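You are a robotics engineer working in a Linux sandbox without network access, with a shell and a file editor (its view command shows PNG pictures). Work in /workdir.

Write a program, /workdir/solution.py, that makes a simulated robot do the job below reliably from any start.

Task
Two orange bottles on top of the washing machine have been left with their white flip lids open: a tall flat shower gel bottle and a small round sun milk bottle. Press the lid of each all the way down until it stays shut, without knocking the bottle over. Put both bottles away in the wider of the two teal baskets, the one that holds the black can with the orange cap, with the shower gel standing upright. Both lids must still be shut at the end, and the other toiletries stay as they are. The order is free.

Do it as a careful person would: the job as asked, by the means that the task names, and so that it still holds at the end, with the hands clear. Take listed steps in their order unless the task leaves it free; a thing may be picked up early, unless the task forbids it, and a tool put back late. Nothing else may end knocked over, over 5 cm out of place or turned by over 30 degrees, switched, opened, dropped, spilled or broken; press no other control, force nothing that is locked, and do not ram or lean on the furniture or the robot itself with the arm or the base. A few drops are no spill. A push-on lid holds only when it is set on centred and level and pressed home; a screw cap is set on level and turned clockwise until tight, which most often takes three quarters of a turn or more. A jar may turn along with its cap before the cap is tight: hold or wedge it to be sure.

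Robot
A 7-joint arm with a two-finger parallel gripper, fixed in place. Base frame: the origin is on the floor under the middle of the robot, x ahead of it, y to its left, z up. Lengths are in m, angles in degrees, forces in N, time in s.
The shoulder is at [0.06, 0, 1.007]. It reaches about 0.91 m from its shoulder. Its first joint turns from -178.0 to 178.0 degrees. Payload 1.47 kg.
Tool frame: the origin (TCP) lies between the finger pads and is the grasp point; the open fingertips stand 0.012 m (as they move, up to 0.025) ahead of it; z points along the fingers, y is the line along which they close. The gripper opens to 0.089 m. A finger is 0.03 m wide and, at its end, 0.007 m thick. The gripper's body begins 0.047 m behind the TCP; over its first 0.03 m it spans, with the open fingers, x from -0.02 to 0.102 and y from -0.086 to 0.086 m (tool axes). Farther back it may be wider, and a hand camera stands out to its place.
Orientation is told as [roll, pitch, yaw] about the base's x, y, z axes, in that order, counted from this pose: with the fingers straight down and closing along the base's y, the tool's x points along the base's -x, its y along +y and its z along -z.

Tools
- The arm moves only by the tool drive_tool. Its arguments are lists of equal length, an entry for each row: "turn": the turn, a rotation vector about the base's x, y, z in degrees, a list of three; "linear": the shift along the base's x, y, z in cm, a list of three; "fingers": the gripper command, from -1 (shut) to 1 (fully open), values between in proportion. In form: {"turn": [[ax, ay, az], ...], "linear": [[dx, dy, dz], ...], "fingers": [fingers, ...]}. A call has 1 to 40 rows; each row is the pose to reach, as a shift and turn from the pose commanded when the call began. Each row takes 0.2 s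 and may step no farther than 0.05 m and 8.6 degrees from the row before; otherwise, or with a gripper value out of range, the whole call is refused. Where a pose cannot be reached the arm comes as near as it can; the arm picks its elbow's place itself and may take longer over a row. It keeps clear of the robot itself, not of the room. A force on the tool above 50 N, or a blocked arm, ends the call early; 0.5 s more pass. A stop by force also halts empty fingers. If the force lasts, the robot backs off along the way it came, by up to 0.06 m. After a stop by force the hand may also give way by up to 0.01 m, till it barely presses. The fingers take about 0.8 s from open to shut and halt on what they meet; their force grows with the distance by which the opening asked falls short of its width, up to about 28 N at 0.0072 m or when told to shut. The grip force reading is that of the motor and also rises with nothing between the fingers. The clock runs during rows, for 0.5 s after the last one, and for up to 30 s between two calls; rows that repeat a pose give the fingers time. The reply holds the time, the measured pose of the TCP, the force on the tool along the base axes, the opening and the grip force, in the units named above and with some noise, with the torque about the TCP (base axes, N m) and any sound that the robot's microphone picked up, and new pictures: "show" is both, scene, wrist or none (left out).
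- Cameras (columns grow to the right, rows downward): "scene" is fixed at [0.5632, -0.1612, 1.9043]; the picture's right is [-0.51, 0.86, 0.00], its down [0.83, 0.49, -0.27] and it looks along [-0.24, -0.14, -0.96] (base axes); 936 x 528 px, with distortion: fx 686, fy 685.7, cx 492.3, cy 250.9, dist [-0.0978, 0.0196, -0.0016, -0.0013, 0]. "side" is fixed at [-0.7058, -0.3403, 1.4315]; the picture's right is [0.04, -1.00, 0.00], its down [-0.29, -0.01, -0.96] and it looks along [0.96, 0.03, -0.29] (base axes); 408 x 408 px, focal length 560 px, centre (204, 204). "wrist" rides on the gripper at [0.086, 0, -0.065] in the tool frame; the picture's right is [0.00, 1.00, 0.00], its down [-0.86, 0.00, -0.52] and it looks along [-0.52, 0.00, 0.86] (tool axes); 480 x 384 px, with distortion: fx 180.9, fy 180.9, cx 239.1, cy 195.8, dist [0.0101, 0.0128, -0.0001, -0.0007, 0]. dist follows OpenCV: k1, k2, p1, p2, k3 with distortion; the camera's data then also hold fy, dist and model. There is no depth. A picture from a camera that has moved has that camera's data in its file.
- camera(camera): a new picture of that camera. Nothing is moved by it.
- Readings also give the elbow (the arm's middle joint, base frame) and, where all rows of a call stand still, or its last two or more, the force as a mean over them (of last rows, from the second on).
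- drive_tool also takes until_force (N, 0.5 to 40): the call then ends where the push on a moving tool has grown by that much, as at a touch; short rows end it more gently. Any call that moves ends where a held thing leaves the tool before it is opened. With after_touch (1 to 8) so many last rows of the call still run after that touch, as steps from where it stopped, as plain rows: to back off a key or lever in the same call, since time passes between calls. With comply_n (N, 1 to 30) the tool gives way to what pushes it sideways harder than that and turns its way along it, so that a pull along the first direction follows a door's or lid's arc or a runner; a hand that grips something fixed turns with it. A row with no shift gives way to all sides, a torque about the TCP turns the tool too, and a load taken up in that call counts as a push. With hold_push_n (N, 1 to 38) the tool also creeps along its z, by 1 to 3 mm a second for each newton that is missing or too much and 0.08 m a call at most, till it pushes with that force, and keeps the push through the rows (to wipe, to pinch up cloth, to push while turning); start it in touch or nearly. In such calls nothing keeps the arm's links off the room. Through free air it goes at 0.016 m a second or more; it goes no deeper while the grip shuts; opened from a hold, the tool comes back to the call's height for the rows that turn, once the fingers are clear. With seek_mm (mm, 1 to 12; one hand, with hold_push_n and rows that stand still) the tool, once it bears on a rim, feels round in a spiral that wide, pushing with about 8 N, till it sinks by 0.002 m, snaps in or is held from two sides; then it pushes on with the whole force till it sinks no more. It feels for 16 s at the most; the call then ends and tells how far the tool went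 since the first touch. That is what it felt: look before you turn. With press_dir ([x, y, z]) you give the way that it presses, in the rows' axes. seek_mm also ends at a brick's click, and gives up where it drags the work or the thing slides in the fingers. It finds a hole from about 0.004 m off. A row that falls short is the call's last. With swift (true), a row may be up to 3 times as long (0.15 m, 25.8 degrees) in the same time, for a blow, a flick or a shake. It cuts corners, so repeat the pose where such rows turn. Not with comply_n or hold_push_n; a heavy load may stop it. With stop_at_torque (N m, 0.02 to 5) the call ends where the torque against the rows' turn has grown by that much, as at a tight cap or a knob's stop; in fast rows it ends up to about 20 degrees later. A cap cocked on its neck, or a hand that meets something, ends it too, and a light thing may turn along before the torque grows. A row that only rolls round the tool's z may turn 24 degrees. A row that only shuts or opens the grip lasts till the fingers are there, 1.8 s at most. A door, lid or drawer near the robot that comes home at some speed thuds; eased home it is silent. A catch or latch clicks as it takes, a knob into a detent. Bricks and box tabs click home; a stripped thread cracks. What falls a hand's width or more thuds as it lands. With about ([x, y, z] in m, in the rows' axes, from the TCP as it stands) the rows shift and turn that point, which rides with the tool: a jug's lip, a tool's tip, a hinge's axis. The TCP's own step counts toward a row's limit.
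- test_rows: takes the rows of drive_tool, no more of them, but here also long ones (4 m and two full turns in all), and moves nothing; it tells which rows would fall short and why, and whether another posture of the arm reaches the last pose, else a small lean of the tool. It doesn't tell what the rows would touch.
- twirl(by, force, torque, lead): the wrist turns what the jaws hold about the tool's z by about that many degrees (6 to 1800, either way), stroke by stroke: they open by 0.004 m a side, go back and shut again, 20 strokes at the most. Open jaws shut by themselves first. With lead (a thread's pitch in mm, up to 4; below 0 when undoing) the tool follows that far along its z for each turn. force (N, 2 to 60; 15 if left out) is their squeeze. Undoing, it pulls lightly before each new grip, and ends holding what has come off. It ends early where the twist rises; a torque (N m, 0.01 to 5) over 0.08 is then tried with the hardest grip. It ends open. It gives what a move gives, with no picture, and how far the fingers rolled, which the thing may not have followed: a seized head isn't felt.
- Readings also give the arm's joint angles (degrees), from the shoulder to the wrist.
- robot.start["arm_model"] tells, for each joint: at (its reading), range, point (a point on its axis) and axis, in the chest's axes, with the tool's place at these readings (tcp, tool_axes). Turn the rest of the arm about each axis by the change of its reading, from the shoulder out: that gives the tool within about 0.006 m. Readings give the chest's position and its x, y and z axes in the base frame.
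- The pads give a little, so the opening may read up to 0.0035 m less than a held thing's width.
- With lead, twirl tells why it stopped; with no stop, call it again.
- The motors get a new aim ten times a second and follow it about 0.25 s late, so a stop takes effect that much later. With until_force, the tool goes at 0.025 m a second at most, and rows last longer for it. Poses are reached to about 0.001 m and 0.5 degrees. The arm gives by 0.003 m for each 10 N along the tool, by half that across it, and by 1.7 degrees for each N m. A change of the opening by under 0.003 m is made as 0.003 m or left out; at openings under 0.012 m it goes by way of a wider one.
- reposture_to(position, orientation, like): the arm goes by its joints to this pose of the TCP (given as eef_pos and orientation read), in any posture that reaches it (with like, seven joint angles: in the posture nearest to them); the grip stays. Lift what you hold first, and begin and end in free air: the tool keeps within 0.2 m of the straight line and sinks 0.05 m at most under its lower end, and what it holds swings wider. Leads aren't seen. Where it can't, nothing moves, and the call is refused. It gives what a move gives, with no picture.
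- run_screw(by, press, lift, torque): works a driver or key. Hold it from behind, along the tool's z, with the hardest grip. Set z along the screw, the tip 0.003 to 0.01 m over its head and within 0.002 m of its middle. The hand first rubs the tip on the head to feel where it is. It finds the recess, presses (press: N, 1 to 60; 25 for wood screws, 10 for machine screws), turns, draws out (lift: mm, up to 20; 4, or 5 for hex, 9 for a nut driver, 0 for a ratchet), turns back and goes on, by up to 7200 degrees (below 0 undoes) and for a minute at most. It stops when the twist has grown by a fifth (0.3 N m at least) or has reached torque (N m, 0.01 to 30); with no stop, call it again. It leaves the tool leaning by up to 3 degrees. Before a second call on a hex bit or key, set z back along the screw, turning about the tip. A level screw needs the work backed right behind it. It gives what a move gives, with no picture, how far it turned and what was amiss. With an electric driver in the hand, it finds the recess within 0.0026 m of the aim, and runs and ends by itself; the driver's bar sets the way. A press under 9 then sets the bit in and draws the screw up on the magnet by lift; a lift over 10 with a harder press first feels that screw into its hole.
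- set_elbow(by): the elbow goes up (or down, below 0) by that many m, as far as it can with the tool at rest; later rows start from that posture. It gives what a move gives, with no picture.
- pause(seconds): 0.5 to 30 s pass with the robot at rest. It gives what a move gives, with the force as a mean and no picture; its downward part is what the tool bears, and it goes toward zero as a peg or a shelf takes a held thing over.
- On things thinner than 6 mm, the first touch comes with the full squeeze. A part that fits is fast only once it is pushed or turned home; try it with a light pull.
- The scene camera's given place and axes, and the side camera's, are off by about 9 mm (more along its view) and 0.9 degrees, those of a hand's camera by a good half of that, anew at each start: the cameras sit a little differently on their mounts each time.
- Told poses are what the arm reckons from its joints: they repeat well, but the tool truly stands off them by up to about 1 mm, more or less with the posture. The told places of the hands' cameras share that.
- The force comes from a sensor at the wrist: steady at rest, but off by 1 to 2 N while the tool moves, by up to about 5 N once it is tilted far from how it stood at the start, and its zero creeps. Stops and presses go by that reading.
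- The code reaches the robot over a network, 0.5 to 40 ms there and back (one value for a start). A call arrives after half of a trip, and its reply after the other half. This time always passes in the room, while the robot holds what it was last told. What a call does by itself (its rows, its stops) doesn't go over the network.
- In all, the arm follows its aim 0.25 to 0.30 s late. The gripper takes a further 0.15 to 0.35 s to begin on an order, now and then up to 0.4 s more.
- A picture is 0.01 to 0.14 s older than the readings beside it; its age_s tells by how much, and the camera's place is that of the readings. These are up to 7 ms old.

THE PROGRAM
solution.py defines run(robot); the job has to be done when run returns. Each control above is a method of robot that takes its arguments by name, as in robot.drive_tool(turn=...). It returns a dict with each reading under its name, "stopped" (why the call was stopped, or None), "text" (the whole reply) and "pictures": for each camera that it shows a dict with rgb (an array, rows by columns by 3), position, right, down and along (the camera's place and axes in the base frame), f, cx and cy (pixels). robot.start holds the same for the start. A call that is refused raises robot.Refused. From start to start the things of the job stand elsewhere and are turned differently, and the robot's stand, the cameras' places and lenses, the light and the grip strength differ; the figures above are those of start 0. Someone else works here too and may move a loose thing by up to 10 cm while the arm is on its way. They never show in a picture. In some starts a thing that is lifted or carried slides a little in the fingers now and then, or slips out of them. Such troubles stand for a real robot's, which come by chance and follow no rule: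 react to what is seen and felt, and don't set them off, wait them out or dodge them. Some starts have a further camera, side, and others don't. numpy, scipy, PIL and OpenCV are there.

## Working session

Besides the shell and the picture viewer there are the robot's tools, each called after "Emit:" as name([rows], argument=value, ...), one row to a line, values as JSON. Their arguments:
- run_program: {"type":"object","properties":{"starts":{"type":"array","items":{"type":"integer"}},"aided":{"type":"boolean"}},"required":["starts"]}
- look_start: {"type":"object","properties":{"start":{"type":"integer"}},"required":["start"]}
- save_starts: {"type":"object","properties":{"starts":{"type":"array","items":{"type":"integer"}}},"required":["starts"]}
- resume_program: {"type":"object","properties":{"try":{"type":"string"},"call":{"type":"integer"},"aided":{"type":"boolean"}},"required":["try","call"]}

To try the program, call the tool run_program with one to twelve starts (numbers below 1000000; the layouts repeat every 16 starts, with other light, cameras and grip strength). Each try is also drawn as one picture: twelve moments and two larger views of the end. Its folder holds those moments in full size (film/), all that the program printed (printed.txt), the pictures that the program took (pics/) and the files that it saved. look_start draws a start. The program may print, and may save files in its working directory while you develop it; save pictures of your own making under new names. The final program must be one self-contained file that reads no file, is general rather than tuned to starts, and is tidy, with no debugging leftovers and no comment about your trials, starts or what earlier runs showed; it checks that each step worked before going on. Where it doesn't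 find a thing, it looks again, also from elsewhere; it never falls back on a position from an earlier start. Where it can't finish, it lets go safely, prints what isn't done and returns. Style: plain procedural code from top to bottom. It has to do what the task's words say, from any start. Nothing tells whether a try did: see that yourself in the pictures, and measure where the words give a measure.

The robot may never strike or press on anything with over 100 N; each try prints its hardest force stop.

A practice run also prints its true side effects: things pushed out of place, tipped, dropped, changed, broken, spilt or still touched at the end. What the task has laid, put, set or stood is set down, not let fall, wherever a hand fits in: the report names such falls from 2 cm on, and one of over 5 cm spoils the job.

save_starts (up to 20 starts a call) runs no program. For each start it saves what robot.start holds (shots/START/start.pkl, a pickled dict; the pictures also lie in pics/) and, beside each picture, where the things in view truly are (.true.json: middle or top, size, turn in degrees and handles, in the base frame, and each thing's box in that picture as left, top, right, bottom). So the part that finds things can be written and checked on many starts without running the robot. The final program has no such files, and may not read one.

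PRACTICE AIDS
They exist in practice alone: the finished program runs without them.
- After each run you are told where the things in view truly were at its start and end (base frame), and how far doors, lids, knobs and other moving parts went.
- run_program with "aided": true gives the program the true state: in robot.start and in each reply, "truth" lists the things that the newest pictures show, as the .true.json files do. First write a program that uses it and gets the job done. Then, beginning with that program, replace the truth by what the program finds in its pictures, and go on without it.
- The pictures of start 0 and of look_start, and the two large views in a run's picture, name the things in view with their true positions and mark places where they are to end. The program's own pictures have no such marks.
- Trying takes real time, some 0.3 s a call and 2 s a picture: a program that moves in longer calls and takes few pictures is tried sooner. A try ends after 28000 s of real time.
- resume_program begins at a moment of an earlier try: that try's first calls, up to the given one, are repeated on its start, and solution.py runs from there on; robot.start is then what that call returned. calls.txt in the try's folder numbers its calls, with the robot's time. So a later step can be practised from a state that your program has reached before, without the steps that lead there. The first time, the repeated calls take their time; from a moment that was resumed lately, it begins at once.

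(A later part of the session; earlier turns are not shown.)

Emit:
run_program(starts=[1000,1001,1002,1003,1004,1005,1006,1007,1008,1009], aided=false)

```text
start 1000: the program ran to its end; ended at 307 s after 205 calls; force stops 0; side effects: none; picture: runs/020_start1000/film.png
truly, at the start (base frame, m): peach shower gel flip lid middle [0.378, -0.419, 1.024], turned to 100.0 degrees (shut 0.0, open 150.0); travel sun milk flip lid middle [0.32, -0.606, 0.944], turned to 100.0 degrees (shut 0.0, open 150.0); shower gel bottle middle [0.359, -0.424, 0.931], turned -75.0 degrees; big teal basket top [0.556, -0.175, 0.856], turned -176.0 degrees; travel bottle middle [0.317, -0.586, 0.891], turned -171.0 degrees; rose body lotion pump middle [0.393, -0.32, 1.037], slid to -0.0 (shut 0.0, open 0.012); lotion bottle middle [0.399, -0.322, 0.929], turned -110.0 degrees; mascara cap middle [0.485, -0.221, 0.949], turned -175.0 degrees; mascara cap middle [0.466, -0.154, 0.949], turned -177.0 degrees; cedar shower gel flip lid middle [0.584, -0.251, 1.025], turned to -0.0 degrees (shut 0.0, open 150.0); face scrub tube middle [0.511, -0.262, 0.918], turned -176.0 degrees; mascara tube middle [0.485, -0.221, 0.896], turned -175.0 degrees; mascara tube middle [0.466, -0.154, 0.896], turned -177.0 degrees; toner bottle cap middle [0.563, -0.453, 0.975], turned 162.0 degrees; clay mask tube middle [0.508, -0.142, 0.918], turned 180.0 degrees; hair wax jar lid middle [0.53, -0.196, 0.899], turned 117.0 degrees
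truly, at the end (base frame, m): peach shower gel flip lid middle [0.577, -0.135, 1.025], turned to -0.0 degrees (shut 0.0, open 150.0); travel sun milk flip lid middle [0.492, -0.101, 0.945], turned to -0.0 degrees (shut 0.0, open 150.0); shower gel bottle middle [0.577, -0.135, 0.937], turned 47.0 degrees; big teal basket top [0.556, -0.175, 0.856], turned -176.0 degrees; travel bottle middle [0.492, -0.102, 0.897], turned -163.0 degrees; cedar shower gel flip lid middle [0.584, -0.251, 1.025], turned to -0.0 degrees (shut 0.0, open 150.0); toner bottle cap middle [0.644, -0.127, 0.975], turned 121.0 degrees; deodorant can cap middle [0.652, -0.248, 0.992], turned 160.0 degrees; mascara cap middle [0.466, -0.154, 0.949], turned -177.0 degrees; mascara cap middle [0.485, -0.221, 0.949], turned -175.0 degrees; toothpaste tube middle [0.596, -0.202, 0.931], turned -170.0 degrees; shower gel bottle middle [0.584, -0.252, 0.937], turned -179.0 degrees; toner bottle middle [0.644, -0.127, 0.919], turned 121.0 degrees; clay mask tube middle [0.508, -0.142, 0.918], turned 180.0 degrees; storage basket middle [0.556, -0.175, 0.912], turned -176.0 degrees; hair wax jar lid middle [0.53, -0.196, 0.899], turned 117.0 degrees
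truly, parts that move: peach shower gel flip lid turns from 0 (shut) to 150 (open) degrees: 100 at the start, -0 to 100 on the way, -0 at the end; travel sun milk flip lid turns from 0 (shut) to 150 (open) degrees: 100 at the start, -0 to 100.1 on the way, -0 at the end; rose body lotion pump slides from 0 (shut) to 12 (open) mm: -0 at the start, -0 to -0 on the way, -0 at the end; cedar shower gel flip lid turns from 0 (shut) to 150 (open) degrees: -0 at the start, -0 to -0 on the way, -0 at the end; cedar shower gel flip lid turns from 0 (shut) to 150 (open) degrees: -0 at the start, -0 to -0 on the way, -0 at the end; cedar shower gel flip lid turns from 0 (shut) to 150 (open) degrees: -0 at the start, -0 to -0 on the way, -0 at the end; volume conditioner flip lid turns from 0 (shut) to 150 (open) degrees: -0 at the start, -0 to -0 on the way, -0 at the end; programme dial turns from 0 (shut) to 315 (open) degrees: 0 at the start, 0 to 0 on the way, 0 at the end
The shower gel stands in the wide basket with its lid shut.
The sun milk stands in the wide basket with its lid shut.

start 1001: the program ran to its end; ended at 321 s after 212 calls; force stops 0; side effects: none; picture: runs/020_start1001/film.png
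truly, at the start (base frame, m): peach shower gel flip lid middle [0.361, -0.44, 1.024], turned to 100.0 degrees (shut 0.0, open 150.0); travel sun milk flip lid middle [0.318, -0.526, 0.944], turned to 100.0 degrees (shut 0.0, open 150.0); shower gel bottle middle [0.347, -0.426, 0.931], turned -133.0 degrees; travel bottle middle [0.335, -0.536, 0.891], turned 59.0 degrees; rose body lotion pump middle [0.357, -0.281, 1.037], slid to -0.0 (shut 0.0, open 0.012); lotion bottle middle [0.363, -0.283, 0.929], turned -110.0 degrees; cedar shower gel flip lid middle [0.548, -0.212, 1.025], turned to -0.0 degrees (shut 0.0, open 150.0); mascara cap middle [0.449, -0.182, 0.949], turned -175.0 degrees; toner bottle cap middle [0.527, -0.414, 0.975], turned 162.0 degrees; mascara cap middle [0.43, -0.115, 0.949], turned -177.0 degrees; face scrub tube middle [0.475, -0.223, 0.918], turned -176.0 degrees; cedar shower gel flip lid middle [0.62, -0.405, 1.025], turned to -0.0 degrees (shut 0.0, open 150.0); mascara tube middle [0.449, -0.182, 0.896], turned -175.0 degrees; mascara cap middle [0.566, -0.425, 0.949], turned -169.0 degrees; deodorant can cap middle [0.616, -0.209, 0.992], turned 160.0 degrees; shower gel bottle middle [0.548, -0.213, 0.937], turned -179.0 degrees
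truly, at the end (base frame, m): peach shower gel flip lid middle [0.543, -0.083, 1.025], turned to -0.0 degrees (shut 0.0, open 150.0); travel sun milk flip lid middle [0.456, -0.06, 0.945], turned to -0.0 degrees (shut 0.0, open 150.0); shower gel bottle middle [0.544, -0.084, 0.937], turned -131.0 degrees; big teal basket top [0.52, -0.136, 0.856], turned -176.0 degrees; travel bottle middle [0.456, -0.061, 0.897], turned 170.0 degrees; cedar shower gel flip lid middle [0.548, -0.212, 1.025], turned to -0.0 degrees (shut 0.0, open 150.0); toner bottle cap middle [0.608, -0.088, 0.975], turned 121.0 degrees; deodorant can cap middle [0.616, -0.209, 0.992], turned 160.0 degrees; mascara cap middle [0.43, -0.115, 0.949], turned -177.0 degrees; mascara cap middle [0.449, -0.182, 0.949], turned -175.0 degrees; toothpaste tube middle [0.56, -0.163, 0.931], turned -170.0 degrees; toner bottle middle [0.608, -0.088, 0.919], turned 121.0 degrees; clay mask tube middle [0.472, -0.103, 0.918], turned 180.0 degrees; shower gel bottle middle [0.548, -0.213, 0.937], turned -179.0 degrees; storage basket middle [0.52, -0.136, 0.912], turned -176.0 degrees; hair wax jar lid middle [0.494, -0.157, 0.899], turned 117.0 degrees
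truly, parts that move: peach shower gel flip lid turns from 0 (shut) to 150 (open) degrees: 100 at the start, -0 to 100 on the way, -0 at the end; travel sun milk flip lid turns from 0 (shut) to 150 (open) degrees: 100 at the start, -0 to 100 on the way, -0 at the end; rose body lotion pump slides from 0 (shut) to 12 (open) mm: -0 at the start, -0 to -0 on the way, -0 at the end; cedar shower gel flip lid turns from 0 (shut) to 150 (open) degrees: -0 at the start, -0 to -0 on the way, -0 at the end; cedar shower gel flip lid turns from 0 (shut) to 150 (open) degrees: -0 at the start, -0 to -0 on the way, -0 at the end; cedar shower gel flip lid turns from 0 (shut) to 150 (open) degrees: -0 at the start, -0 to -0 on the way, -0 at the end; volume conditioner flip lid turns from 0 (shut) to 150 (open) degrees: -0 at the start, -0 to -0 on the way, -0 at the end; programme dial turns from 0 (shut) to 315 (open) degrees: 0 at the start, 0 to 0 on the way, 0 at the end
The shower gel stands in the wide basket with its lid shut.
The sun milk stands in the wide basket with its lid shut.

start 1002: the program ran to its end; ended at 366 s after 249 calls; force stops 1, the hardest at 50 N; side effects: none; picture: runs/020_start1002/film.png
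truly, at the start (base frame, m): peach shower gel flip lid middle [0.359, -0.479, 1.024], turned to 100.0 degrees (shut 0.0, open 150.0); travel sun milk flip lid middle [0.331, -0.552, 0.944], turned to 100.0 degrees (shut 0.0, open 150.0); shower gel bottle middle [0.34, -0.479, 0.931], turned -90.0 degrees; travel bottle middle [0.35, -0.559, 0.891], turned 70.0 degrees; rose body lotion pump middle [0.357, -0.369, 1.037], slid to -0.0 (shut 0.0, open 0.012); lotion bottle middle [0.363, -0.371, 0.929], turned -110.0 degrees; mascara cap middle [0.449, -0.27, 0.949], turned -175.0 degrees; mascara cap middle [0.43, -0.203, 0.949], turned -177.0 degrees; cedar shower gel flip lid middle [0.548, -0.3, 1.025], turned to -0.0 degrees (shut 0.0, open 150.0)
truly, at the end (base frame, m): peach shower gel flip lid middle [0.542, -0.181, 1.025], turned to -0.0 degrees (shut 0.0, open 150.0); travel sun milk flip lid middle [0.458, -0.15, 0.945], turned to -0.0 degrees (shut 0.0, open 150.0); shower gel bottle middle [0.543, -0.181, 0.937], turned -140.0 degrees; travel bottle middle [0.458, -0.15, 0.897], turned 32.0 degrees; cedar shower gel flip lid middle [0.548, -0.3, 1.025], turned to -0.0 degrees (shut 0.0, open 150.0); toner bottle cap middle [0.608, -0.176, 0.975], turned 121.0 degrees; deodorant can cap middle [0.616, -0.297, 0.992], turned 160.0 degrees; mascara cap middle [0.43, -0.203, 0.949], turned -177.0 degrees; mascara cap middle [0.449, -0.27, 0.949], turned -175.0 degrees; toothpaste tube middle [0.56, -0.251, 0.931], turned -170.0 degrees; toner bottle middle [0.608, -0.176, 0.919], turned 121.0 degrees; shower gel bottle middle [0.548, -0.301, 0.937], turned -179.0 degrees; clay mask tube middle [0.472, -0.191, 0.918], turned 180.0 degrees; storage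 basket middle [0.52, -0.224, 0.912], turned -176.0 degrees; hair wax jar lid middle [0.494, -0.245, 0.899], turned 117.0 degrees; deodorant can middle [0.616, -0.297, 0.927], turned 160.0 degrees
truly, parts that move: peach shower gel flip lid turns from 0 (shut) to 150 (open) degrees: 100 at the start, -0 to 100 on the way, -0 at the end; travel sun milk flip lid turns from 0 (shut) to 150 (open) degrees: 100 at the start, -0 to 100 on the way, -0 at the end; rose body lotion pump slides from 0 (shut) to 12 (open) mm: -0 at the start, -0 to -0 on the way, -0 at the end; cedar shower gel flip lid turns from 0 (shut) to 150 (open) degrees: -0 at the start, -0 to -0 on the way, -0 at the end; cedar shower gel flip lid turns from 0 (shut) to 150 (open) degrees: -0 at the start, -0 to -0 on the way, -0 at the end; cedar shower gel flip lid turns from 0 (shut) to 150 (open) degrees: -0 at the start, -0 to -0 on the way, -0 at the end; volume conditioner flip lid turns from 0 (shut) to 150 (open) degrees: -0 at the start, -0 to -0 on the way, -0 at the end; extra rinse button slides from 0 (shut) to 3 (open) mm: -0 at the start, -0 to -0 on the way, -0 at the end
Trouble with the shower gel: it slipped out of the fingers.
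On the way back with the shower gel: the arm was stopped on its way.
The shower gel stands in the wide basket with its lid shut.
The sun milk stands in the wide basket with its lid shut.

start 1003: the program ran to its end; ended at 295 s after 196 calls; force stops 0; side effects: none; picture: runs/020_start1003/film.png
truly, at the start (base frame, m): peach shower gel flip lid middle [0.318, -0.337, 1.024], turned to 100.0 degrees (shut 0.0, open 150.0); travel sun milk flip lid middle [0.419, -0.527, 0.944], turned to 100.0 degrees (shut 0.0, open 150.0); shower gel bottle middle [0.338, -0.338, 0.931], turned 87.0 degrees; big teal basket top [0.576, -0.175, 0.856], turned -176.0 degrees; travel bottle middle [0.4, -0.53, 0.891], turned -81.0 degrees; rose body lotion pump middle [0.413, -0.32, 1.037], slid to -0.0 (shut 0.0, open 0.012)
truly, at the end (base frame, m): peach shower gel flip lid middle [0.508, -0.114, 1.025], turned to -0.0 degrees (shut 0.0, open 150.0); travel sun milk flip lid middle [0.589, -0.118, 0.945], turned to -0.0 degrees (shut 0.0, open 150.0); shower gel bottle middle [0.508, -0.113, 0.937], turned 27.0 degrees; big teal basket top [0.576, -0.175, 0.856], turned -176.0 degrees; travel bottle middle [0.59, -0.118, 0.897], turned -78.0 degrees; mascara cap middle [0.486, -0.154, 0.949], turned -177.0 degrees; cedar shower gel flip lid middle [0.604, -0.251, 1.025], turned to -0.0 degrees (shut 0.0, open 150.0); mascara cap middle [0.505, -0.221, 0.949], turned -175.0 degrees; toner bottle cap middle [0.664, -0.127, 0.975], turned 121.0 degrees; clay mask tube middle [0.528, -0.142, 0.918], turned 180.0 degrees; rose body lotion pump middle [0.413, -0.32, 1.037], slid to -0.0 (shut 0.0, open 0.012); deodorant can cap middle [0.672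, -0.248, 0.992], turned 160.0 degrees; mascara tube middle [0.486, -0.154, 0.896], turned -177.0 degrees; hair wax jar lid middle [0.55, -0.196, 0.899], turned 117.0 degrees; storage basket middle [0.576, -0.175, 0.912], turned -176.0 degrees; toothpaste tube middle [0.616, -0.202, 0.931], turned -170.0 degrees
truly, parts that move: peach shower gel flip lid turns from 0 (shut) to 150 (open) degrees: 100 at the start, -0 to 100.2 on the way, -0 at the end; travel sun milk flip lid turns from 0 (shut) to 150 (open) degrees: 100 at the start, -0 to 100 on the way, -0 at the end; rose body lotion pump slides from 0 (shut) to 12 (open) mm: -0 at the start, -0 to -0 on the way, -0 at the end; cedar shower gel flip lid turns from 0 (shut) to 150 (open) degrees: -0 at the start, -0 to -0 on the way, -0 at the end; programme dial turns from 0 (shut) to 315 (open) degrees: 0 at the start, 0 to 0 on the way, 0 at the end; washer power button slides from 0 (shut) to 3 (open) mm: -0 at the start, -0 to -0 on the way, -0 at the end; volume conditioner flip lid turns from 0 (shut) to 150 (open) degrees: -0 at the start, -0 to -0 on the way, -0 at the end; extra rinse button slides from 0 (shut) to 3 (open) mm: -0 at the start, -0 to -0 on the way, -0 at the end
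The shower gel stands in the wide basket with its lid shut.
The sun milk stands in the wide basket with its lid shut.

start 1004: the program ran to its end; ended at 329 s after 210 calls; force stops 0; side effects: none; picture: runs/020_start1004/film.png
truly, at the start (base frame, m): peach shower gel flip lid middle [0.409, -0.332, 1.024], turned to 100.0 degrees (shut 0.0, open 150.0); travel sun milk flip lid middle [0.393, -0.402, 0.944], turned to 100.0 degrees (shut 0.0, open 150.0); shower gel bottle middle [0.39, -0.332, 0.931], turned -90.0 degrees; big teal basket top [0.57, -0.077, 0.856], turned -176.0 degrees; travel bottle middle [0.379, -0.416, 0.891], turned -44.0 degrees; rose body lotion pump middle [0.407, -0.222, 1.037], slid to -0.0 (shut 0.0, open 0.012); lotion bottle middle [0.413, -0.224, 0.929], turned -110.0 degrees
truly, at the end (base frame, m): peach shower gel flip lid middle [0.596, -0.044, 1.025], turned to -0.0 degrees (shut 0.0, open 150.0); travel sun milk flip lid middle [0.506, -0.007, 0.945], turned to -0.0 degrees (shut 0.0, open 150.0); shower gel bottle middle [0.596, -0.045, 0.937], turned -114.0 degrees; big teal basket top [0.57, -0.077, 0.856], turned -176.0 degrees; travel bottle middle [0.506, -0.007, 0.897], turned -35.0 degrees; cedar shower gel flip lid middle [0.598, -0.153, 1.025], turned to -0.0 degrees (shut 0.0, open 150.0); toner bottle cap middle [0.658, -0.029, 0.975], turned 121.0 degrees; deodorant can cap middle [0.666, -0.15, 0.992], turned 160.0 degrees; mascara cap middle [0.48, -0.056, 0.949], turned -177.0 degrees; mascara cap middle [0.499, -0.123, 0.949], turned -175.0 degrees; toothpaste tube middle [0.611, -0.104, 0.931], turned -170.0 degrees; shower gel bottle middle [0.598, -0.154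, 0.937], turned -179.0 degrees; toner bottle middle [0.658, -0.029, 0.919], turned 121.0 degrees; clay mask tube middle [0.522, -0.044, 0.918], turned 180.0 degrees; storage basket middle [0.57, -0.077, 0.912], turned -176.0 degrees; hair wax jar lid middle [0.544, -0.098, 0.899], turned 117.0 degrees
truly, parts that move: peach shower gel flip lid turns from 0 (shut) to 150 (open) degrees: 100 at the start, -0 to 100 on the way, -0 at the end; travel sun milk flip lid turns from 0 (shut) to 150 (open) degrees: 100 at the start, -0 to 100 on the way, -0 at the end; rose body lotion pump slides from 0 (shut) to 12 (open) mm: -0 at the start, -0 to -0 on the way, -0 at the end; cedar shower gel flip lid turns from 0 (shut) to 150 (open) degrees: -0 at the start, -0 to -0 on the way, -0 at the end; cedar shower gel flip lid turns from 0 (shut) to 150 (open) degrees: -0 at the start, -0 to -0 on the way, -0 at the end; cedar shower gel flip lid turns from 0 (shut) to 150 (open) degrees: -0 at the start, -0 to -0 on the way, -0 at the end; volume conditioner flip lid turns from 0 (shut) to 150 (open) degrees: -0 at the start, -0 to -0 on the way, -0 at the end; programme dial turns from 0 (shut) to 315 (open) degrees: 0 at the start, 0 to 0 on the way, 0 at the end
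The shower gel stands in the wide basket with its lid shut.
The sun milk stands in the wide basket with its lid shut.

start 1005: the program ran to its end; ended at 303 s after 197 calls; force stops 0; side effects: none; picture: runs/020_start1005/film.png
truly, at the start (base frame, m): peach shower gel flip lid middle [0.376, -0.391, 1.024], turned to 100.0 degrees (shut 0.0, open 150.0); travel sun milk flip lid middle [0.37, -0.495, 0.944], turned to 100.0 degrees (shut 0.0, open 150.0); shower gel bottle middle [0.357, -0.387, 0.931], turned -102.0 degrees; big teal basket top [0.52, -0.12, 0.856], turned -176.0 degrees; travel bottle middle [0.356, -0.509, 0.891], turned -45.0 degrees; rose body lotion pump middle [0.357, -0.265, 1.037], slid to -0.0 (shut 0.0, open 0.012); lotion bottle middle [0.363, -0.267, 0.929], turned -110.0 degrees; mascara cap middle [0.449, -0.166, 0.949], turned -175.0 degrees; toner bottle cap middle [0.527, -0.398, 0.975], turned 162.0 degrees; cedar shower gel flip lid middle [0.548, -0.196, 1.025], turned to -0.0 degrees (shut 0.0, open 150.0); mascara cap middle [0.43, -0.099, 0.949], turned -177.0 degrees
truly, at the end (base frame, m): peach shower gel flip lid middle [0.539, -0.062, 1.025], turned to -0.0 degrees (shut 0.0, open 150.0); travel sun milk flip lid middle [0.451, -0.046, 0.945], turned to -0.0 degrees (shut 0.0, open 150.0); shower gel bottle middle [0.54, -0.062, 0.937], turned -111.0 degrees; big teal basket top [0.52, -0.12, 0.856], turned -176.0 degrees; travel bottle middle [0.451, -0.045, 0.897], turned -9.0 degrees; cedar shower gel flip lid middle [0.548, -0.196, 1.025], turned to -0.0 degrees (shut 0.0, open 150.0); toner bottle cap middle [0.608, -0.072, 0.975], turned 121.0 degrees; deodorant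 can cap middle [0.616, -0.193, 0.992], turned 160.0 degrees; mascara cap middle [0.43, -0.099, 0.949], turned -177.0 degrees; mascara cap middle [0.449, -0.166, 0.949], turned -175.0 degrees; toothpaste tube middle [0.56, -0.147, 0.931], turned -170.0 degrees; toner bottle middle [0.608, -0.072, 0.919], turned 121.0 degrees; clay mask tube middle [0.472, -0.087, 0.918], turned 180.0 degrees; shower gel bottle middle [0.548, -0.197, 0.937], turned -179.0 degrees; storage basket middle [0.52, -0.12, 0.912], turned -176.0 degrees; hair wax jar lid middle [0.494, -0.141, 0.899], turned 117.0 degrees
truly, parts that move: peach shower gel flip lid turns from 0 (shut) to 150 (open) degrees: 100 at the start, 0 to 101.2 on the way, -0 at the end; travel sun milk flip lid turns from 0 (shut) to 150 (open) degrees: 100 at the start, -0 to 100 on the way, -0 at the end; rose body lotion pump slides from 0 (shut) to 12 (open) mm: -0 at the start, -0 to -0 on the way, -0 at the end; cedar shower gel flip lid turns from 0 (shut) to 150 (open) degrees: -0 at the start, -0 to -0 on the way, -0 at the end; cedar shower gel flip lid turns from 0 (shut) to 150 (open) degrees: -0 at the start, -0 to -0 on the way, -0 at the end; cedar shower gel flip lid turns from 0 (shut) to 150 (open) degrees: -0 at the start, -0 to -0 on the way, -0 at the end; volume conditioner flip lid turns from 0 (shut) to 150 (open) degrees: -0 at the start, -0 to -0 on the way, -0 at the end; programme dial turns from 0 (shut) to 315 (open) degrees: 0 at the start, 0 to 0 on the way, 0 at the end
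The shower gel stands in the wide basket with its lid shut.
The sun milk stands in the wide basket with its lid shut.

start 1006: the program ran to its end; ended at 357 s after 242 calls; force stops 0; side effects: none; picture: runs/020_start1006/film.png
truly, at the start (base frame, m): peach shower gel flip lid middle [0.345, -0.348, 1.024], turned to 100.0 degrees (shut 0.0, open 150.0); travel sun milk flip lid middle [0.341, -0.546, 0.944], turned to 100.0 degrees (shut 0.0, open 150.0); shower gel bottle middle [0.364, -0.344, 0.931], turned 101.0 degrees; big teal basket top [0.52, -0.096, 0.856], turned -176.0 degrees; travel bottle middle [0.336, -0.527, 0.891], turned -164.0 degrees; rose body lotion pump middle [0.357, -0.241, 1.037], slid to -0.0 (shut 0.0, open 0.012); mascara cap middle [0.43, -0.075, 0.949], turned -177.0 degrees; cedar shower gel flip lid middle [0.548, -0.172, 1.025], turned to -0.0 degrees (shut 0.0, open 150.0); mascara cap middle [0.449, -0.142, 0.949], turned -175.0 degrees; clay mask tube middle [0.472, -0.063, 0.918], turned 180.0 degrees; mascara tube middle [0.43, -0.075, 0.896], turned -177.0 degrees; toner bottle cap middle [0.608, -0.048, 0.975], turned 121.0 degrees; lotion bottle middle [0.363, -0.243, 0.929], turned -110.0 degrees; mascara tube middle [0.449, -0.142, 0.896], turned -175.0 degrees; hair wax jar lid middle [0.494, -0.117, 0.899], turned 117.0 degrees; deodorant can cap middle [0.616, -0.169, 0.992], turned 160.0 degrees
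truly, at the end (base frame, m): peach shower gel flip lid middle [0.546, -0.057, 1.025], turned to -0.0 degrees (shut 0.0, open 150.0); travel sun milk flip lid middle [0.455, -0.019, 0.945], turned to -0.0 degrees (shut 0.0, open 150.0); shower gel bottle middle [0.546, -0.057, 0.937], turned 51.0 degrees; big teal basket top [0.52, -0.096, 0.856], turned -176.0 degrees; travel bottle middle [0.455, -0.02, 0.897], turned -163.0 degrees; cedar shower gel flip lid middle [0.548, -0.172, 1.025], turned to -0.0 degrees (shut 0.0, open 150.0); toner bottle cap middle [0.608, -0.048, 0.975], turned 121.0 degrees; deodorant can cap middle [0.616, -0.169, 0.992], turned 160.0 degrees; mascara cap middle [0.43, -0.075, 0.949], turned -177.0 degrees; mascara cap middle [0.449, -0.142, 0.949], turned -175.0 degrees; toothpaste tube middle [0.561, -0.123, 0.931], turned -170.0 degrees; shower gel bottle middle [0.548, -0.173, 0.937], turned -179.0 degrees; toner bottle middle [0.608, -0.048, 0.919], turned 121.0 degrees; clay mask tube middle [0.472, -0.063, 0.918], turned 180.0 degrees; storage basket middle [0.52, -0.096, 0.912], turned -176.0 degrees; hair wax jar lid middle [0.494, -0.117, 0.899], turned 117.0 degrees
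truly, parts that move: peach shower gel flip lid turns from 0 (shut) to 150 (open) degrees: 100 at the start, -0 to 100 on the way, -0 at the end; travel sun milk flip lid turns from 0 (shut) to 150 (open) degrees: 100 at the start, -0 to 100 on the way, -0 at the end; rose body lotion pump slides from 0 (shut) to 12 (open) mm: -0 at the start, -0 to -0 on the way, -0 at the end; cedar shower gel flip lid turns from 0 (shut) to 150 (open) degrees: -0 at the start, -0 to -0 on the way, -0 at the end; cedar shower gel flip lid turns from 0 (shut) to 150 (open) degrees: -0 at the start, -0 to -0 on the way, -0 at the end; cedar shower gel flip lid turns from 0 (shut) to 150 (open) degrees: -0 at the start, -0 to -0 on the way, -0 at the end; volume conditioner flip lid turns from 0 (shut) to 150 (open) degrees: -0 at the start, -0 to -0 on the way, -0 at the end; programme dial turns from 0 (shut) to 315 (open) degrees: 0 at the start, 0 to 0 on the way, 0 at the end
Trouble with the shower gel: the arm fell short of its aim.
The shower gel stands in the wide basket with its lid shut.
The sun milk stands in the wide basket with its lid shut.

start 1007: the program ran to its end; ended at 309 s after 202 calls; force stops 0; side effects: none; picture: runs/020_start1007/film.png
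truly, at the start (base frame, m): peach shower gel flip lid middle [0.348, -0.458, 1.024], turned to 100.0 degrees (shut 0.0, open 150.0); travel sun milk flip lid middle [0.358, -0.553, 0.944], turned to 100.0 degrees (shut 0.0, open 150.0); shower gel bottle middle [0.331, -0.448, 0.931], turned -121.0 degrees; big teal basket top [0.52, -0.169, 0.856], turned -176.0 degrees; travel bottle middle [0.352, -0.534, 0.891], turned -162.0 degrees; rose body lotion pump middle [0.357, -0.314, 1.037], slid to -0.0 (shut 0.0, open 0.012)
truly, at the end (base frame, m): peach shower gel flip lid middle [0.545, -0.126, 1.025], turned to -0.0 degrees (shut 0.0, open 150.0); travel sun milk flip lid middle [0.448, -0.095, 0.945], turned to -0.0 degrees (shut 0.0, open 150.0); shower gel bottle middle [0.546, -0.125, 0.937], turned -45.0 degrees; big teal basket top [0.52, -0.169, 0.856], turned -176.0 degrees; travel bottle middle [0.448, -0.096, 0.897], turned -140.0 degrees; cedar shower gel flip lid middle [0.548, -0.245, 1.025], turned to -0.0 degrees (shut 0.0, open 150.0); toner bottle cap middle [0.608, -0.121, 0.975], turned 121.0 degrees; deodorant can cap middle [0.616, -0.242, 0.992], turned 160.0 degrees; mascara cap middle [0.43, -0.148, 0.949], turned -177.0 degrees; mascara cap middle [0.449, -0.215, 0.949], turned -175.0 degrees; toothpaste tube middle [0.56, -0.196, 0.931], turned -170.0 degrees; toner bottle middle [0.608, -0.121, 0.919], turned 121.0 degrees; shower gel bottle middle [0.548, -0.246, 0.937], turned -179.0 degrees; clay mask tube middle [0.472, -0.136, 0.918], turned 180.0 degrees; storage basket middle [0.52, -0.169, 0.912], turned -176.0 degrees; hair wax jar lid middle [0.494, -0.19, 0.899], turned 117.0 degrees
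truly, parts that move: peach shower gel flip lid turns from 0 (shut) to 150 (open) degrees: 100 at the start, -0 to 100.1 on the way, -0 at the end; travel sun milk flip lid turns from 0 (shut) to 150 (open) degrees: 100 at the start, -0 to 100 on the way, -0 at the end; rose body lotion pump slides from 0 (shut) to 12 (open) mm: -0 at the start, -0 to -0 on the way, -0 at the end; cedar shower gel flip lid turns from 0 (shut) to 150 (open) degrees: -0 at the start, -0 to -0 on the way, -0 at the end; cedar shower gel flip lid turns from 0 (shut) to 150 (open) degrees: -0 at the start, -0 to -0 on the way, -0 at the end; cedar shower gel flip lid turns from 0 (shut) to 150 (open) degrees: -0 at the start, -0 to -0 on the way, -0 at the end; volume conditioner flip lid turns from 0 (shut) to 150 (open) degrees: -0 at the start, -0 to -0 on the way, -0 at the end; extra rinse button slides from 0 (shut) to 3 (open) mm: -0 at the start, -0 to -0 on the way, -0 at the end
The shower gel stands in the wide basket with its lid shut.
The sun milk stands in the wide basket with its lid shut.

start 1008: the program ran to its end; ended at 288 s after 199 calls; force stops 0; side effects: none; picture: runs/020_start1008/film.png
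truly, at the start (base frame, m): peach shower gel flip lid middle [0.388, -0.472, 1.024], turned to 100.0 degrees (shut 0.0, open 150.0); travel sun milk flip lid middle [0.315, -0.55, 0.944], turned to 100.0 degrees (shut 0.0, open 150.0); shower gel bottle middle [0.401, -0.457, 0.931], turned 139.0 degrees; big teal basket top [0.601, -0.225, 0.856], turned -176.0 degrees; travel bottle middle [0.318, -0.53, 0.891], turned 171.0 degrees; rose body lotion pump middle [0.438, -0.37, 1.037], slid to -0.0 (shut 0.0, open 0.012); lotion bottle middle [0.444, -0.372, 0.929], turned -110.0 degrees; mascara cap middle [0.53, -0.271, 0.949], turned -175.0 degrees; mascara cap middle [0.511, -0.204, 0.949], turned -177.0 degrees; cedar shower gel flip lid middle [0.629, -0.301, 1.025], turned to -0.0 degrees (shut 0.0, open 150.0); face scrub tube middle [0.556, -0.312, 0.918], turned -176.0 degrees
truly, at the end (base frame, m): peach shower gel flip lid middle [0.623, -0.18, 1.025], turned to -0.0 degrees (shut 0.0, open 150.0); travel sun milk flip lid middle [0.536, -0.152, 0.945], turned to -0.0 degrees (shut 0.0, open 150.0); shower gel bottle middle [0.623, -0.18, 0.937], turned -127.0 degrees; big teal basket top [0.601, -0.225, 0.856], turned -176.0 degrees; travel bottle middle [0.536, -0.153, 0.897], turned 177.0 degrees; cedar shower gel flip lid middle [0.629, -0.301, 1.025], turned to -0.0 degrees (shut 0.0, open 150.0); toner bottle cap middle [0.689, -0.177, 0.975], turned 121.0 degrees; deodorant can cap middle [0.697, -0.298, 0.992], turned 160.0 degrees; mascara cap middle [0.511, -0.204, 0.949], turned -177.0 degrees; mascara cap middle [0.53, -0.271, 0.949], turned -175.0 degrees; toothpaste tube middle [0.641, -0.252, 0.931], turned -170.0 degrees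; toner bottle middle [0.689, -0.177, 0.919], turned 121.0 degrees; shower gel bottle middle [0.629, -0.302, 0.937], turned -179.0 degrees; clay mask tube middle [0.553, -0.192, 0.918], turned 180.0 degrees; storage basket middle [0.601, -0.225, 0.912], turned -176.0 degrees; hair wax jar lid middle [0.575, -0.246, 0.899], turned 117.0 degrees
truly, parts that move: peach shower gel flip lid turns from 0 (shut) to 150 (open) degrees: 100 at the start, -0 to 100 on the way, -0 at the end; travel sun milk flip lid turns from 0 (shut) to 150 (open) degrees: 100 at the start, -0 to 100 on the way, -0 at the end; rose body lotion pump slides from 0 (shut) to 12 (open) mm: -0 at the start, -0 to -0 on the way, -0 at the end; cedar shower gel flip lid turns from 0 (shut) to 150 (open) degrees: -0 at the start, -0 to -0 on the way, -0 at the end; cedar shower gel flip lid turns from 0 (shut) to 150 (open) degrees: -0 at the start, -0 to -0 on the way, -0 at the end; cedar shower gel flip lid turns from 0 (shut) to 150 (open) degrees: -0 at the start, -0 to -0 on the way, -0 at the end; programme dial turns from 0 (shut) to 315 (open) degrees: 0 at the start, 0 to 0 on the way, 0 at the end; extra rinse button slides from 0 (shut) to 3 (open) mm: -0 at the start, -0 to -0 on the way, -0 at the end
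The shower gel stands in the wide basket with its lid shut.
The sun milk stands in the wide basket with its lid shut.

start 1009: the program ran to its end; ended at 310 s after 200 calls; force stops 0; side effects: none; picture: runs/020_start1009/film.png
truly, at the start (base frame, m): peach shower gel flip lid middle [0.469, -0.478, 1.024], turned to 100.0 degrees (shut 0.0, open 150.0); travel sun milk flip lid middle [0.379, -0.567, 0.944], turned to 100.0 degrees (shut 0.0, open 150.0); shower gel bottle middle [0.45, -0.476, 0.931], turned -97.0 degrees; travel bottle middle [0.36, -0.566, 0.891], turned -93.0 degrees
truly, at the end (base frame, m): peach shower gel flip lid middle [0.638, -0.158, 1.025], turned to -0.0 degrees (shut 0.0, open 150.0); travel sun milk flip lid middle [0.545, -0.15, 0.945], turned to -0.0 degrees (shut 0.0, open 150.0); shower gel bottle middle [0.638, -0.158, 0.937], turned -106.0 degrees; big teal basket top [0.613, -0.225, 0.856], turned -176.0 degrees; travel bottle middle [0.545, -0.149, 0.897], turned 1.0 degrees; cedar shower gel flip lid middle [0.641, -0.301, 1.025], turned to -0.0 degrees (shut 0.0, open 150.0); toner bottle cap middle [0.701, -0.177, 0.975], turned 121.0 degrees; deodorant can cap middle [0.709, -0.298, 0.992], turned 160.0 degrees; mascara cap middle [0.523, -0.204, 0.949], turned -177.0 degrees; mascara cap middle [0.542, -0.271, 0.949], turned -175.0 degrees; toothpaste tube middle [0.653, -0.252, 0.931], turned -170.0 degrees; toner bottle middle [0.701, -0.177, 0.919], turned 121.0 degrees; clay mask tube middle [0.565, -0.192, 0.918], turned 180.0 degrees; shower gel bottle middle [0.641, -0.302, 0.937], turned -179.0 degrees; storage basket middle [0.613, -0.225, 0.912], turned -176.0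 degrees; hair wax jar lid middle [0.587, -0.246, 0.899], turned 117.0 degrees
truly, parts that move: peach shower gel flip lid turns from 0 (shut) to 150 (open) degrees: 100 at the start, -0 to 100 on the way, -0 at the end; travel sun milk flip lid turns from 0 (shut) to 150 (open) degrees: 100 at the start, -0 to 100 on the way, -0 at the end; rose body lotion pump slides from 0 (shut) to 12 (open) mm: -0 at the start, -0 to -0 on the way, -0 at the end; cedar shower gel flip lid turns from 0 (shut) to 150 (open) degrees: -0 at the start, -0 to -0 on the way, -0 at the end; cedar shower gel flip lid turns from 0 (shut) to 150 (open) degrees: -0 at the start, -0 to -0 on the way, -0 at the end; cedar shower gel flip lid turns from 0 (shut) to 150 (open) degrees: -0 at the start, -0 to -0 on the way, -0 at the end; volume conditioner flip lid turns from 0 (shut) to 150 (open) degrees: -0 at the start, -0 to -0 on the way, -0 at the end; extra rinse button slides from 0 (shut) to 3 (open) mm: -0 at the start, -0 to -0 on the way, -0 at the end
The shower gel stands in the wide basket with its lid shut.
The sun milk stands in the wide basket with its lid shut.
```

```bash
cd /workdir; ls runs/020_start1002; sed -n 78,112p runs/020_start1002/calls.txt | tr '\n' ';'; echo; cat runs/020_start1002/printed.txt; ls runs/020_start1002/film; grep -n "def let_go" -A 22 solution.py
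```

```text
calls.txt
film
film.png
pics
printed.txt
solution.py
78 113.3 s drive_tool;79 113.3 s camera;80 114.5 s drive_tool;81 114.5 s camera;82 115.7 s drive_tool;83 115.8 s camera;84 122.3 s drive_tool;85 122.4 s camera;86 124.4 s drive_tool;87 126.5 s drive_tool;88 128.6 s drive_tool;89 129.6 s drive_tool;90 131.5 s drive_tool;91 132.6 s drive_tool;92 133.8 s drive_tool;93 137.3 s drive_tool;94 137.3 s camera;95 140.8 s drive_tool;96 140.8 s camera;97 144.2 s drive_tool;98 144.2 s camera;99 147.6 s drive_tool;100 147.6 s camera;101 151.1 s drive_tool;102 151.1 s camera;103 153.4 s drive_tool;104 154.3 s drive_tool;105 155.6 s drive_tool;106 156.5 s drive_tool;107 157.5 s drive_tool;108 161.1 s drive_tool;109 161.1 s camera;110 162.2 s drive_tool;111 162.3 s camera;112 163.4 s drive_tool;
Trouble with the shower gel: it slipped out of the fingers.
On the way back with the shower gel: the arm was stopped on its way.
The shower gel stands in the wide basket with its lid shut.
The sun milk stands in the wide basket with its lid shut.
00_0s.png
01_16s.png
02_37s.png
03_62s.png
04_85s.png
05_107s.png
06_130s.png
07_165s.png
08_200s.png
09_255s.png
10_300s.png
11_366s.png
1298:def let_go(arm, scene, kind):
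1299-    """After trouble, bring back what is still held, and get the hand free."""
1300-    load = arm["load"]
1301-    if load and arm["now"]["gripper_width"] < 0.012:
1302-        scene["bottles"][kind["name"]]["xy"] = here(arm)[:2]
1303-    elif load:
1304-        reached = np.argmin([np.linalg.norm(pose[:2] - here(arm)[:2]) for pose in load["way"]])
1305-        back = [raised(pose, load["sag"]) for pose in load["way"][reached::-1]]
1306-        try:
1307-            move(arm, back[0], about=load["about"], tolerance=0.05)
1308-            move(arm, *back, step=0.03, about=load["about"], tolerance=0.02)
1309-            set_down(arm, load["grasp"])
1310-        except (RuntimeError, arm["robot"].Refused) as trouble:
1311-            print(f"On the way back with the {kind['name']}: {trouble}.")
1312-            if arm["now"]["gripper_width"] > 0.012:
1313-                drive(arm, np.outer(np.arange(1, 13) * 0.02, -UP), until_force=3)
1314-    arm["load"] = None
1315-    grip(arm, min(arm["now"]["gripper_width"] + 0.014, OPEN))
1316-    drive(arm, np.outer([0.015, 0.03, 0.045], -axes_of(here(arm))[:, 2]))
1317-
1318-
1319-def still_stands(arm, bottle):
1320-    return refine(look_around(arm, bottle["xy"]), bottle)["likeness"] > 0.7
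```

View /workdir/runs/020_start1002/film.png

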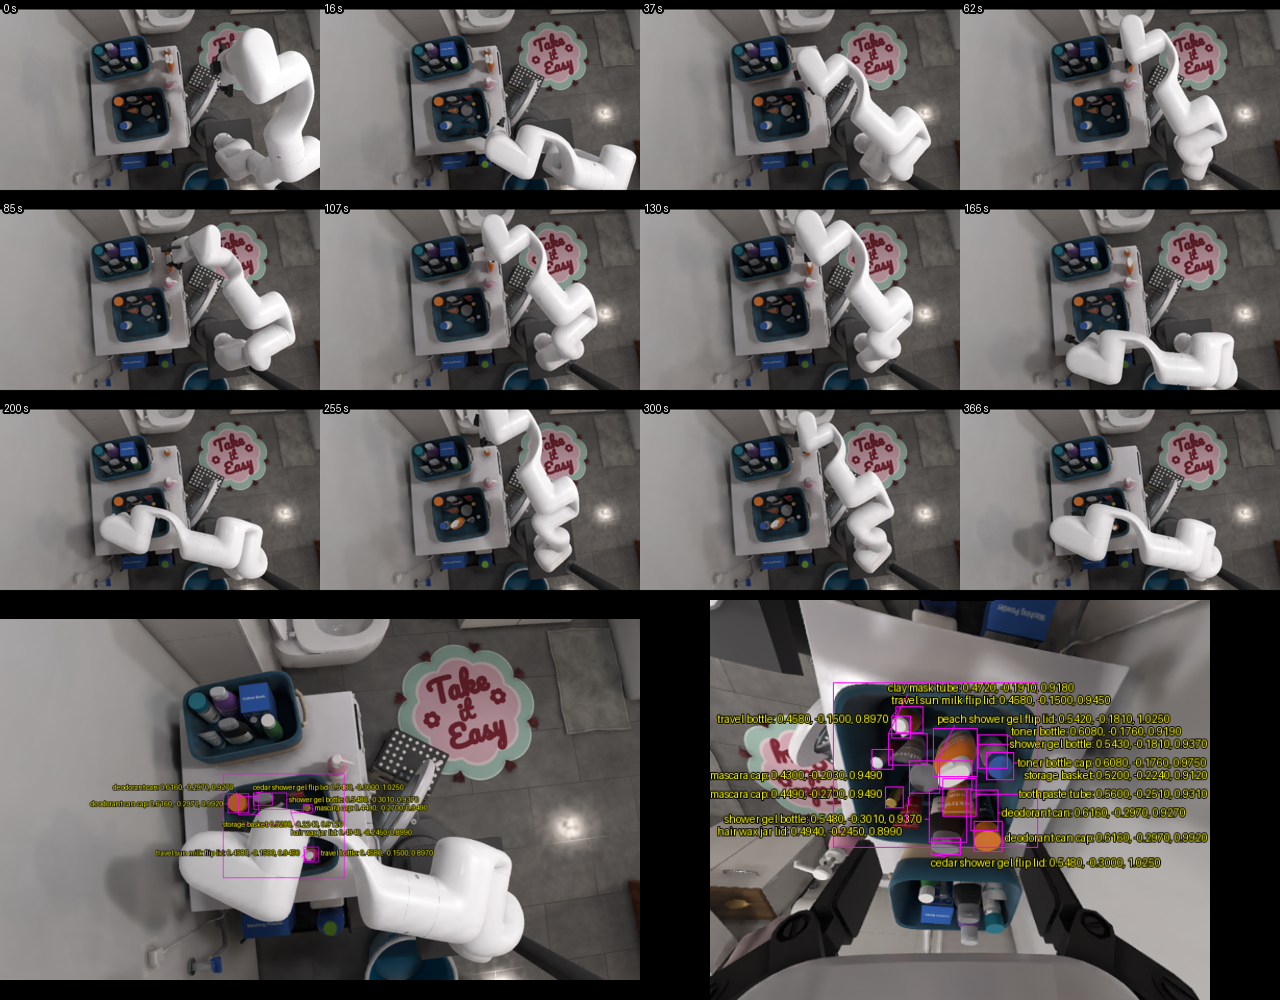

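```bash
cd /workdir; ls; ls dev; cmp solution.py dev/main.py && cmp dev/main.py dev/main_v5.py && echo same; wc -l solution.py; ls runs | tail -15
```

```text
dev
pics
runs
shots
show_truth.py
solution.py
start0
M.pkl
Msift.pkl
b1.py
ba.py
c1.py
c10.py
c11.py
c12.py
c13.py
c14.py
c15.py
c16.py
c17.py
c18.py
c19.py
c2.py
c20.py
c21.py
c22.py
c23.py
c24.py
c25.py
c26.py
c27.py
c28.py
c29.py
c3.py
c30.py
c31.py
c32.py
c33.py
c34.py
c35.py
c36.py
c37.py
c38.py
c39.py
c4.py
c40.py
c41.py
c42.py
c43.py
c44.py
c45.py
c46.py
c47.py
c48.py
c49.py
c5.py
c50.py
c51.py
c52.py
c6.py
c7.py
c8.py
c9.py
d2.py
data.py
drops.py
e1.py
e2.py
e3.py
e4.py
e5.py
e50.py
e51.py
e52.py
e53.py
e54.py
e55.py
e56.py
ed.py
explib.py
geo.py
harness.py
lay.py
main.py
main_v1.py
main_v2.py
main_v3.py
main_v4.py
main_v5.py
mo.py
mont.py
o1.txt
o2.txt
see.py
show.sh
surveys.pkl
tmp.png
topple.py
v1.py
v2.py
v3.py
v4.py
same
1363 solution.py
019_start32
019_start33
019_start34
019_start35
019_start36
020_start1000
020_start1001
020_start1002
020_start1003
020_start1004
020_start1005
020_start1006
020_start1007
020_start1008
020_start1009
```

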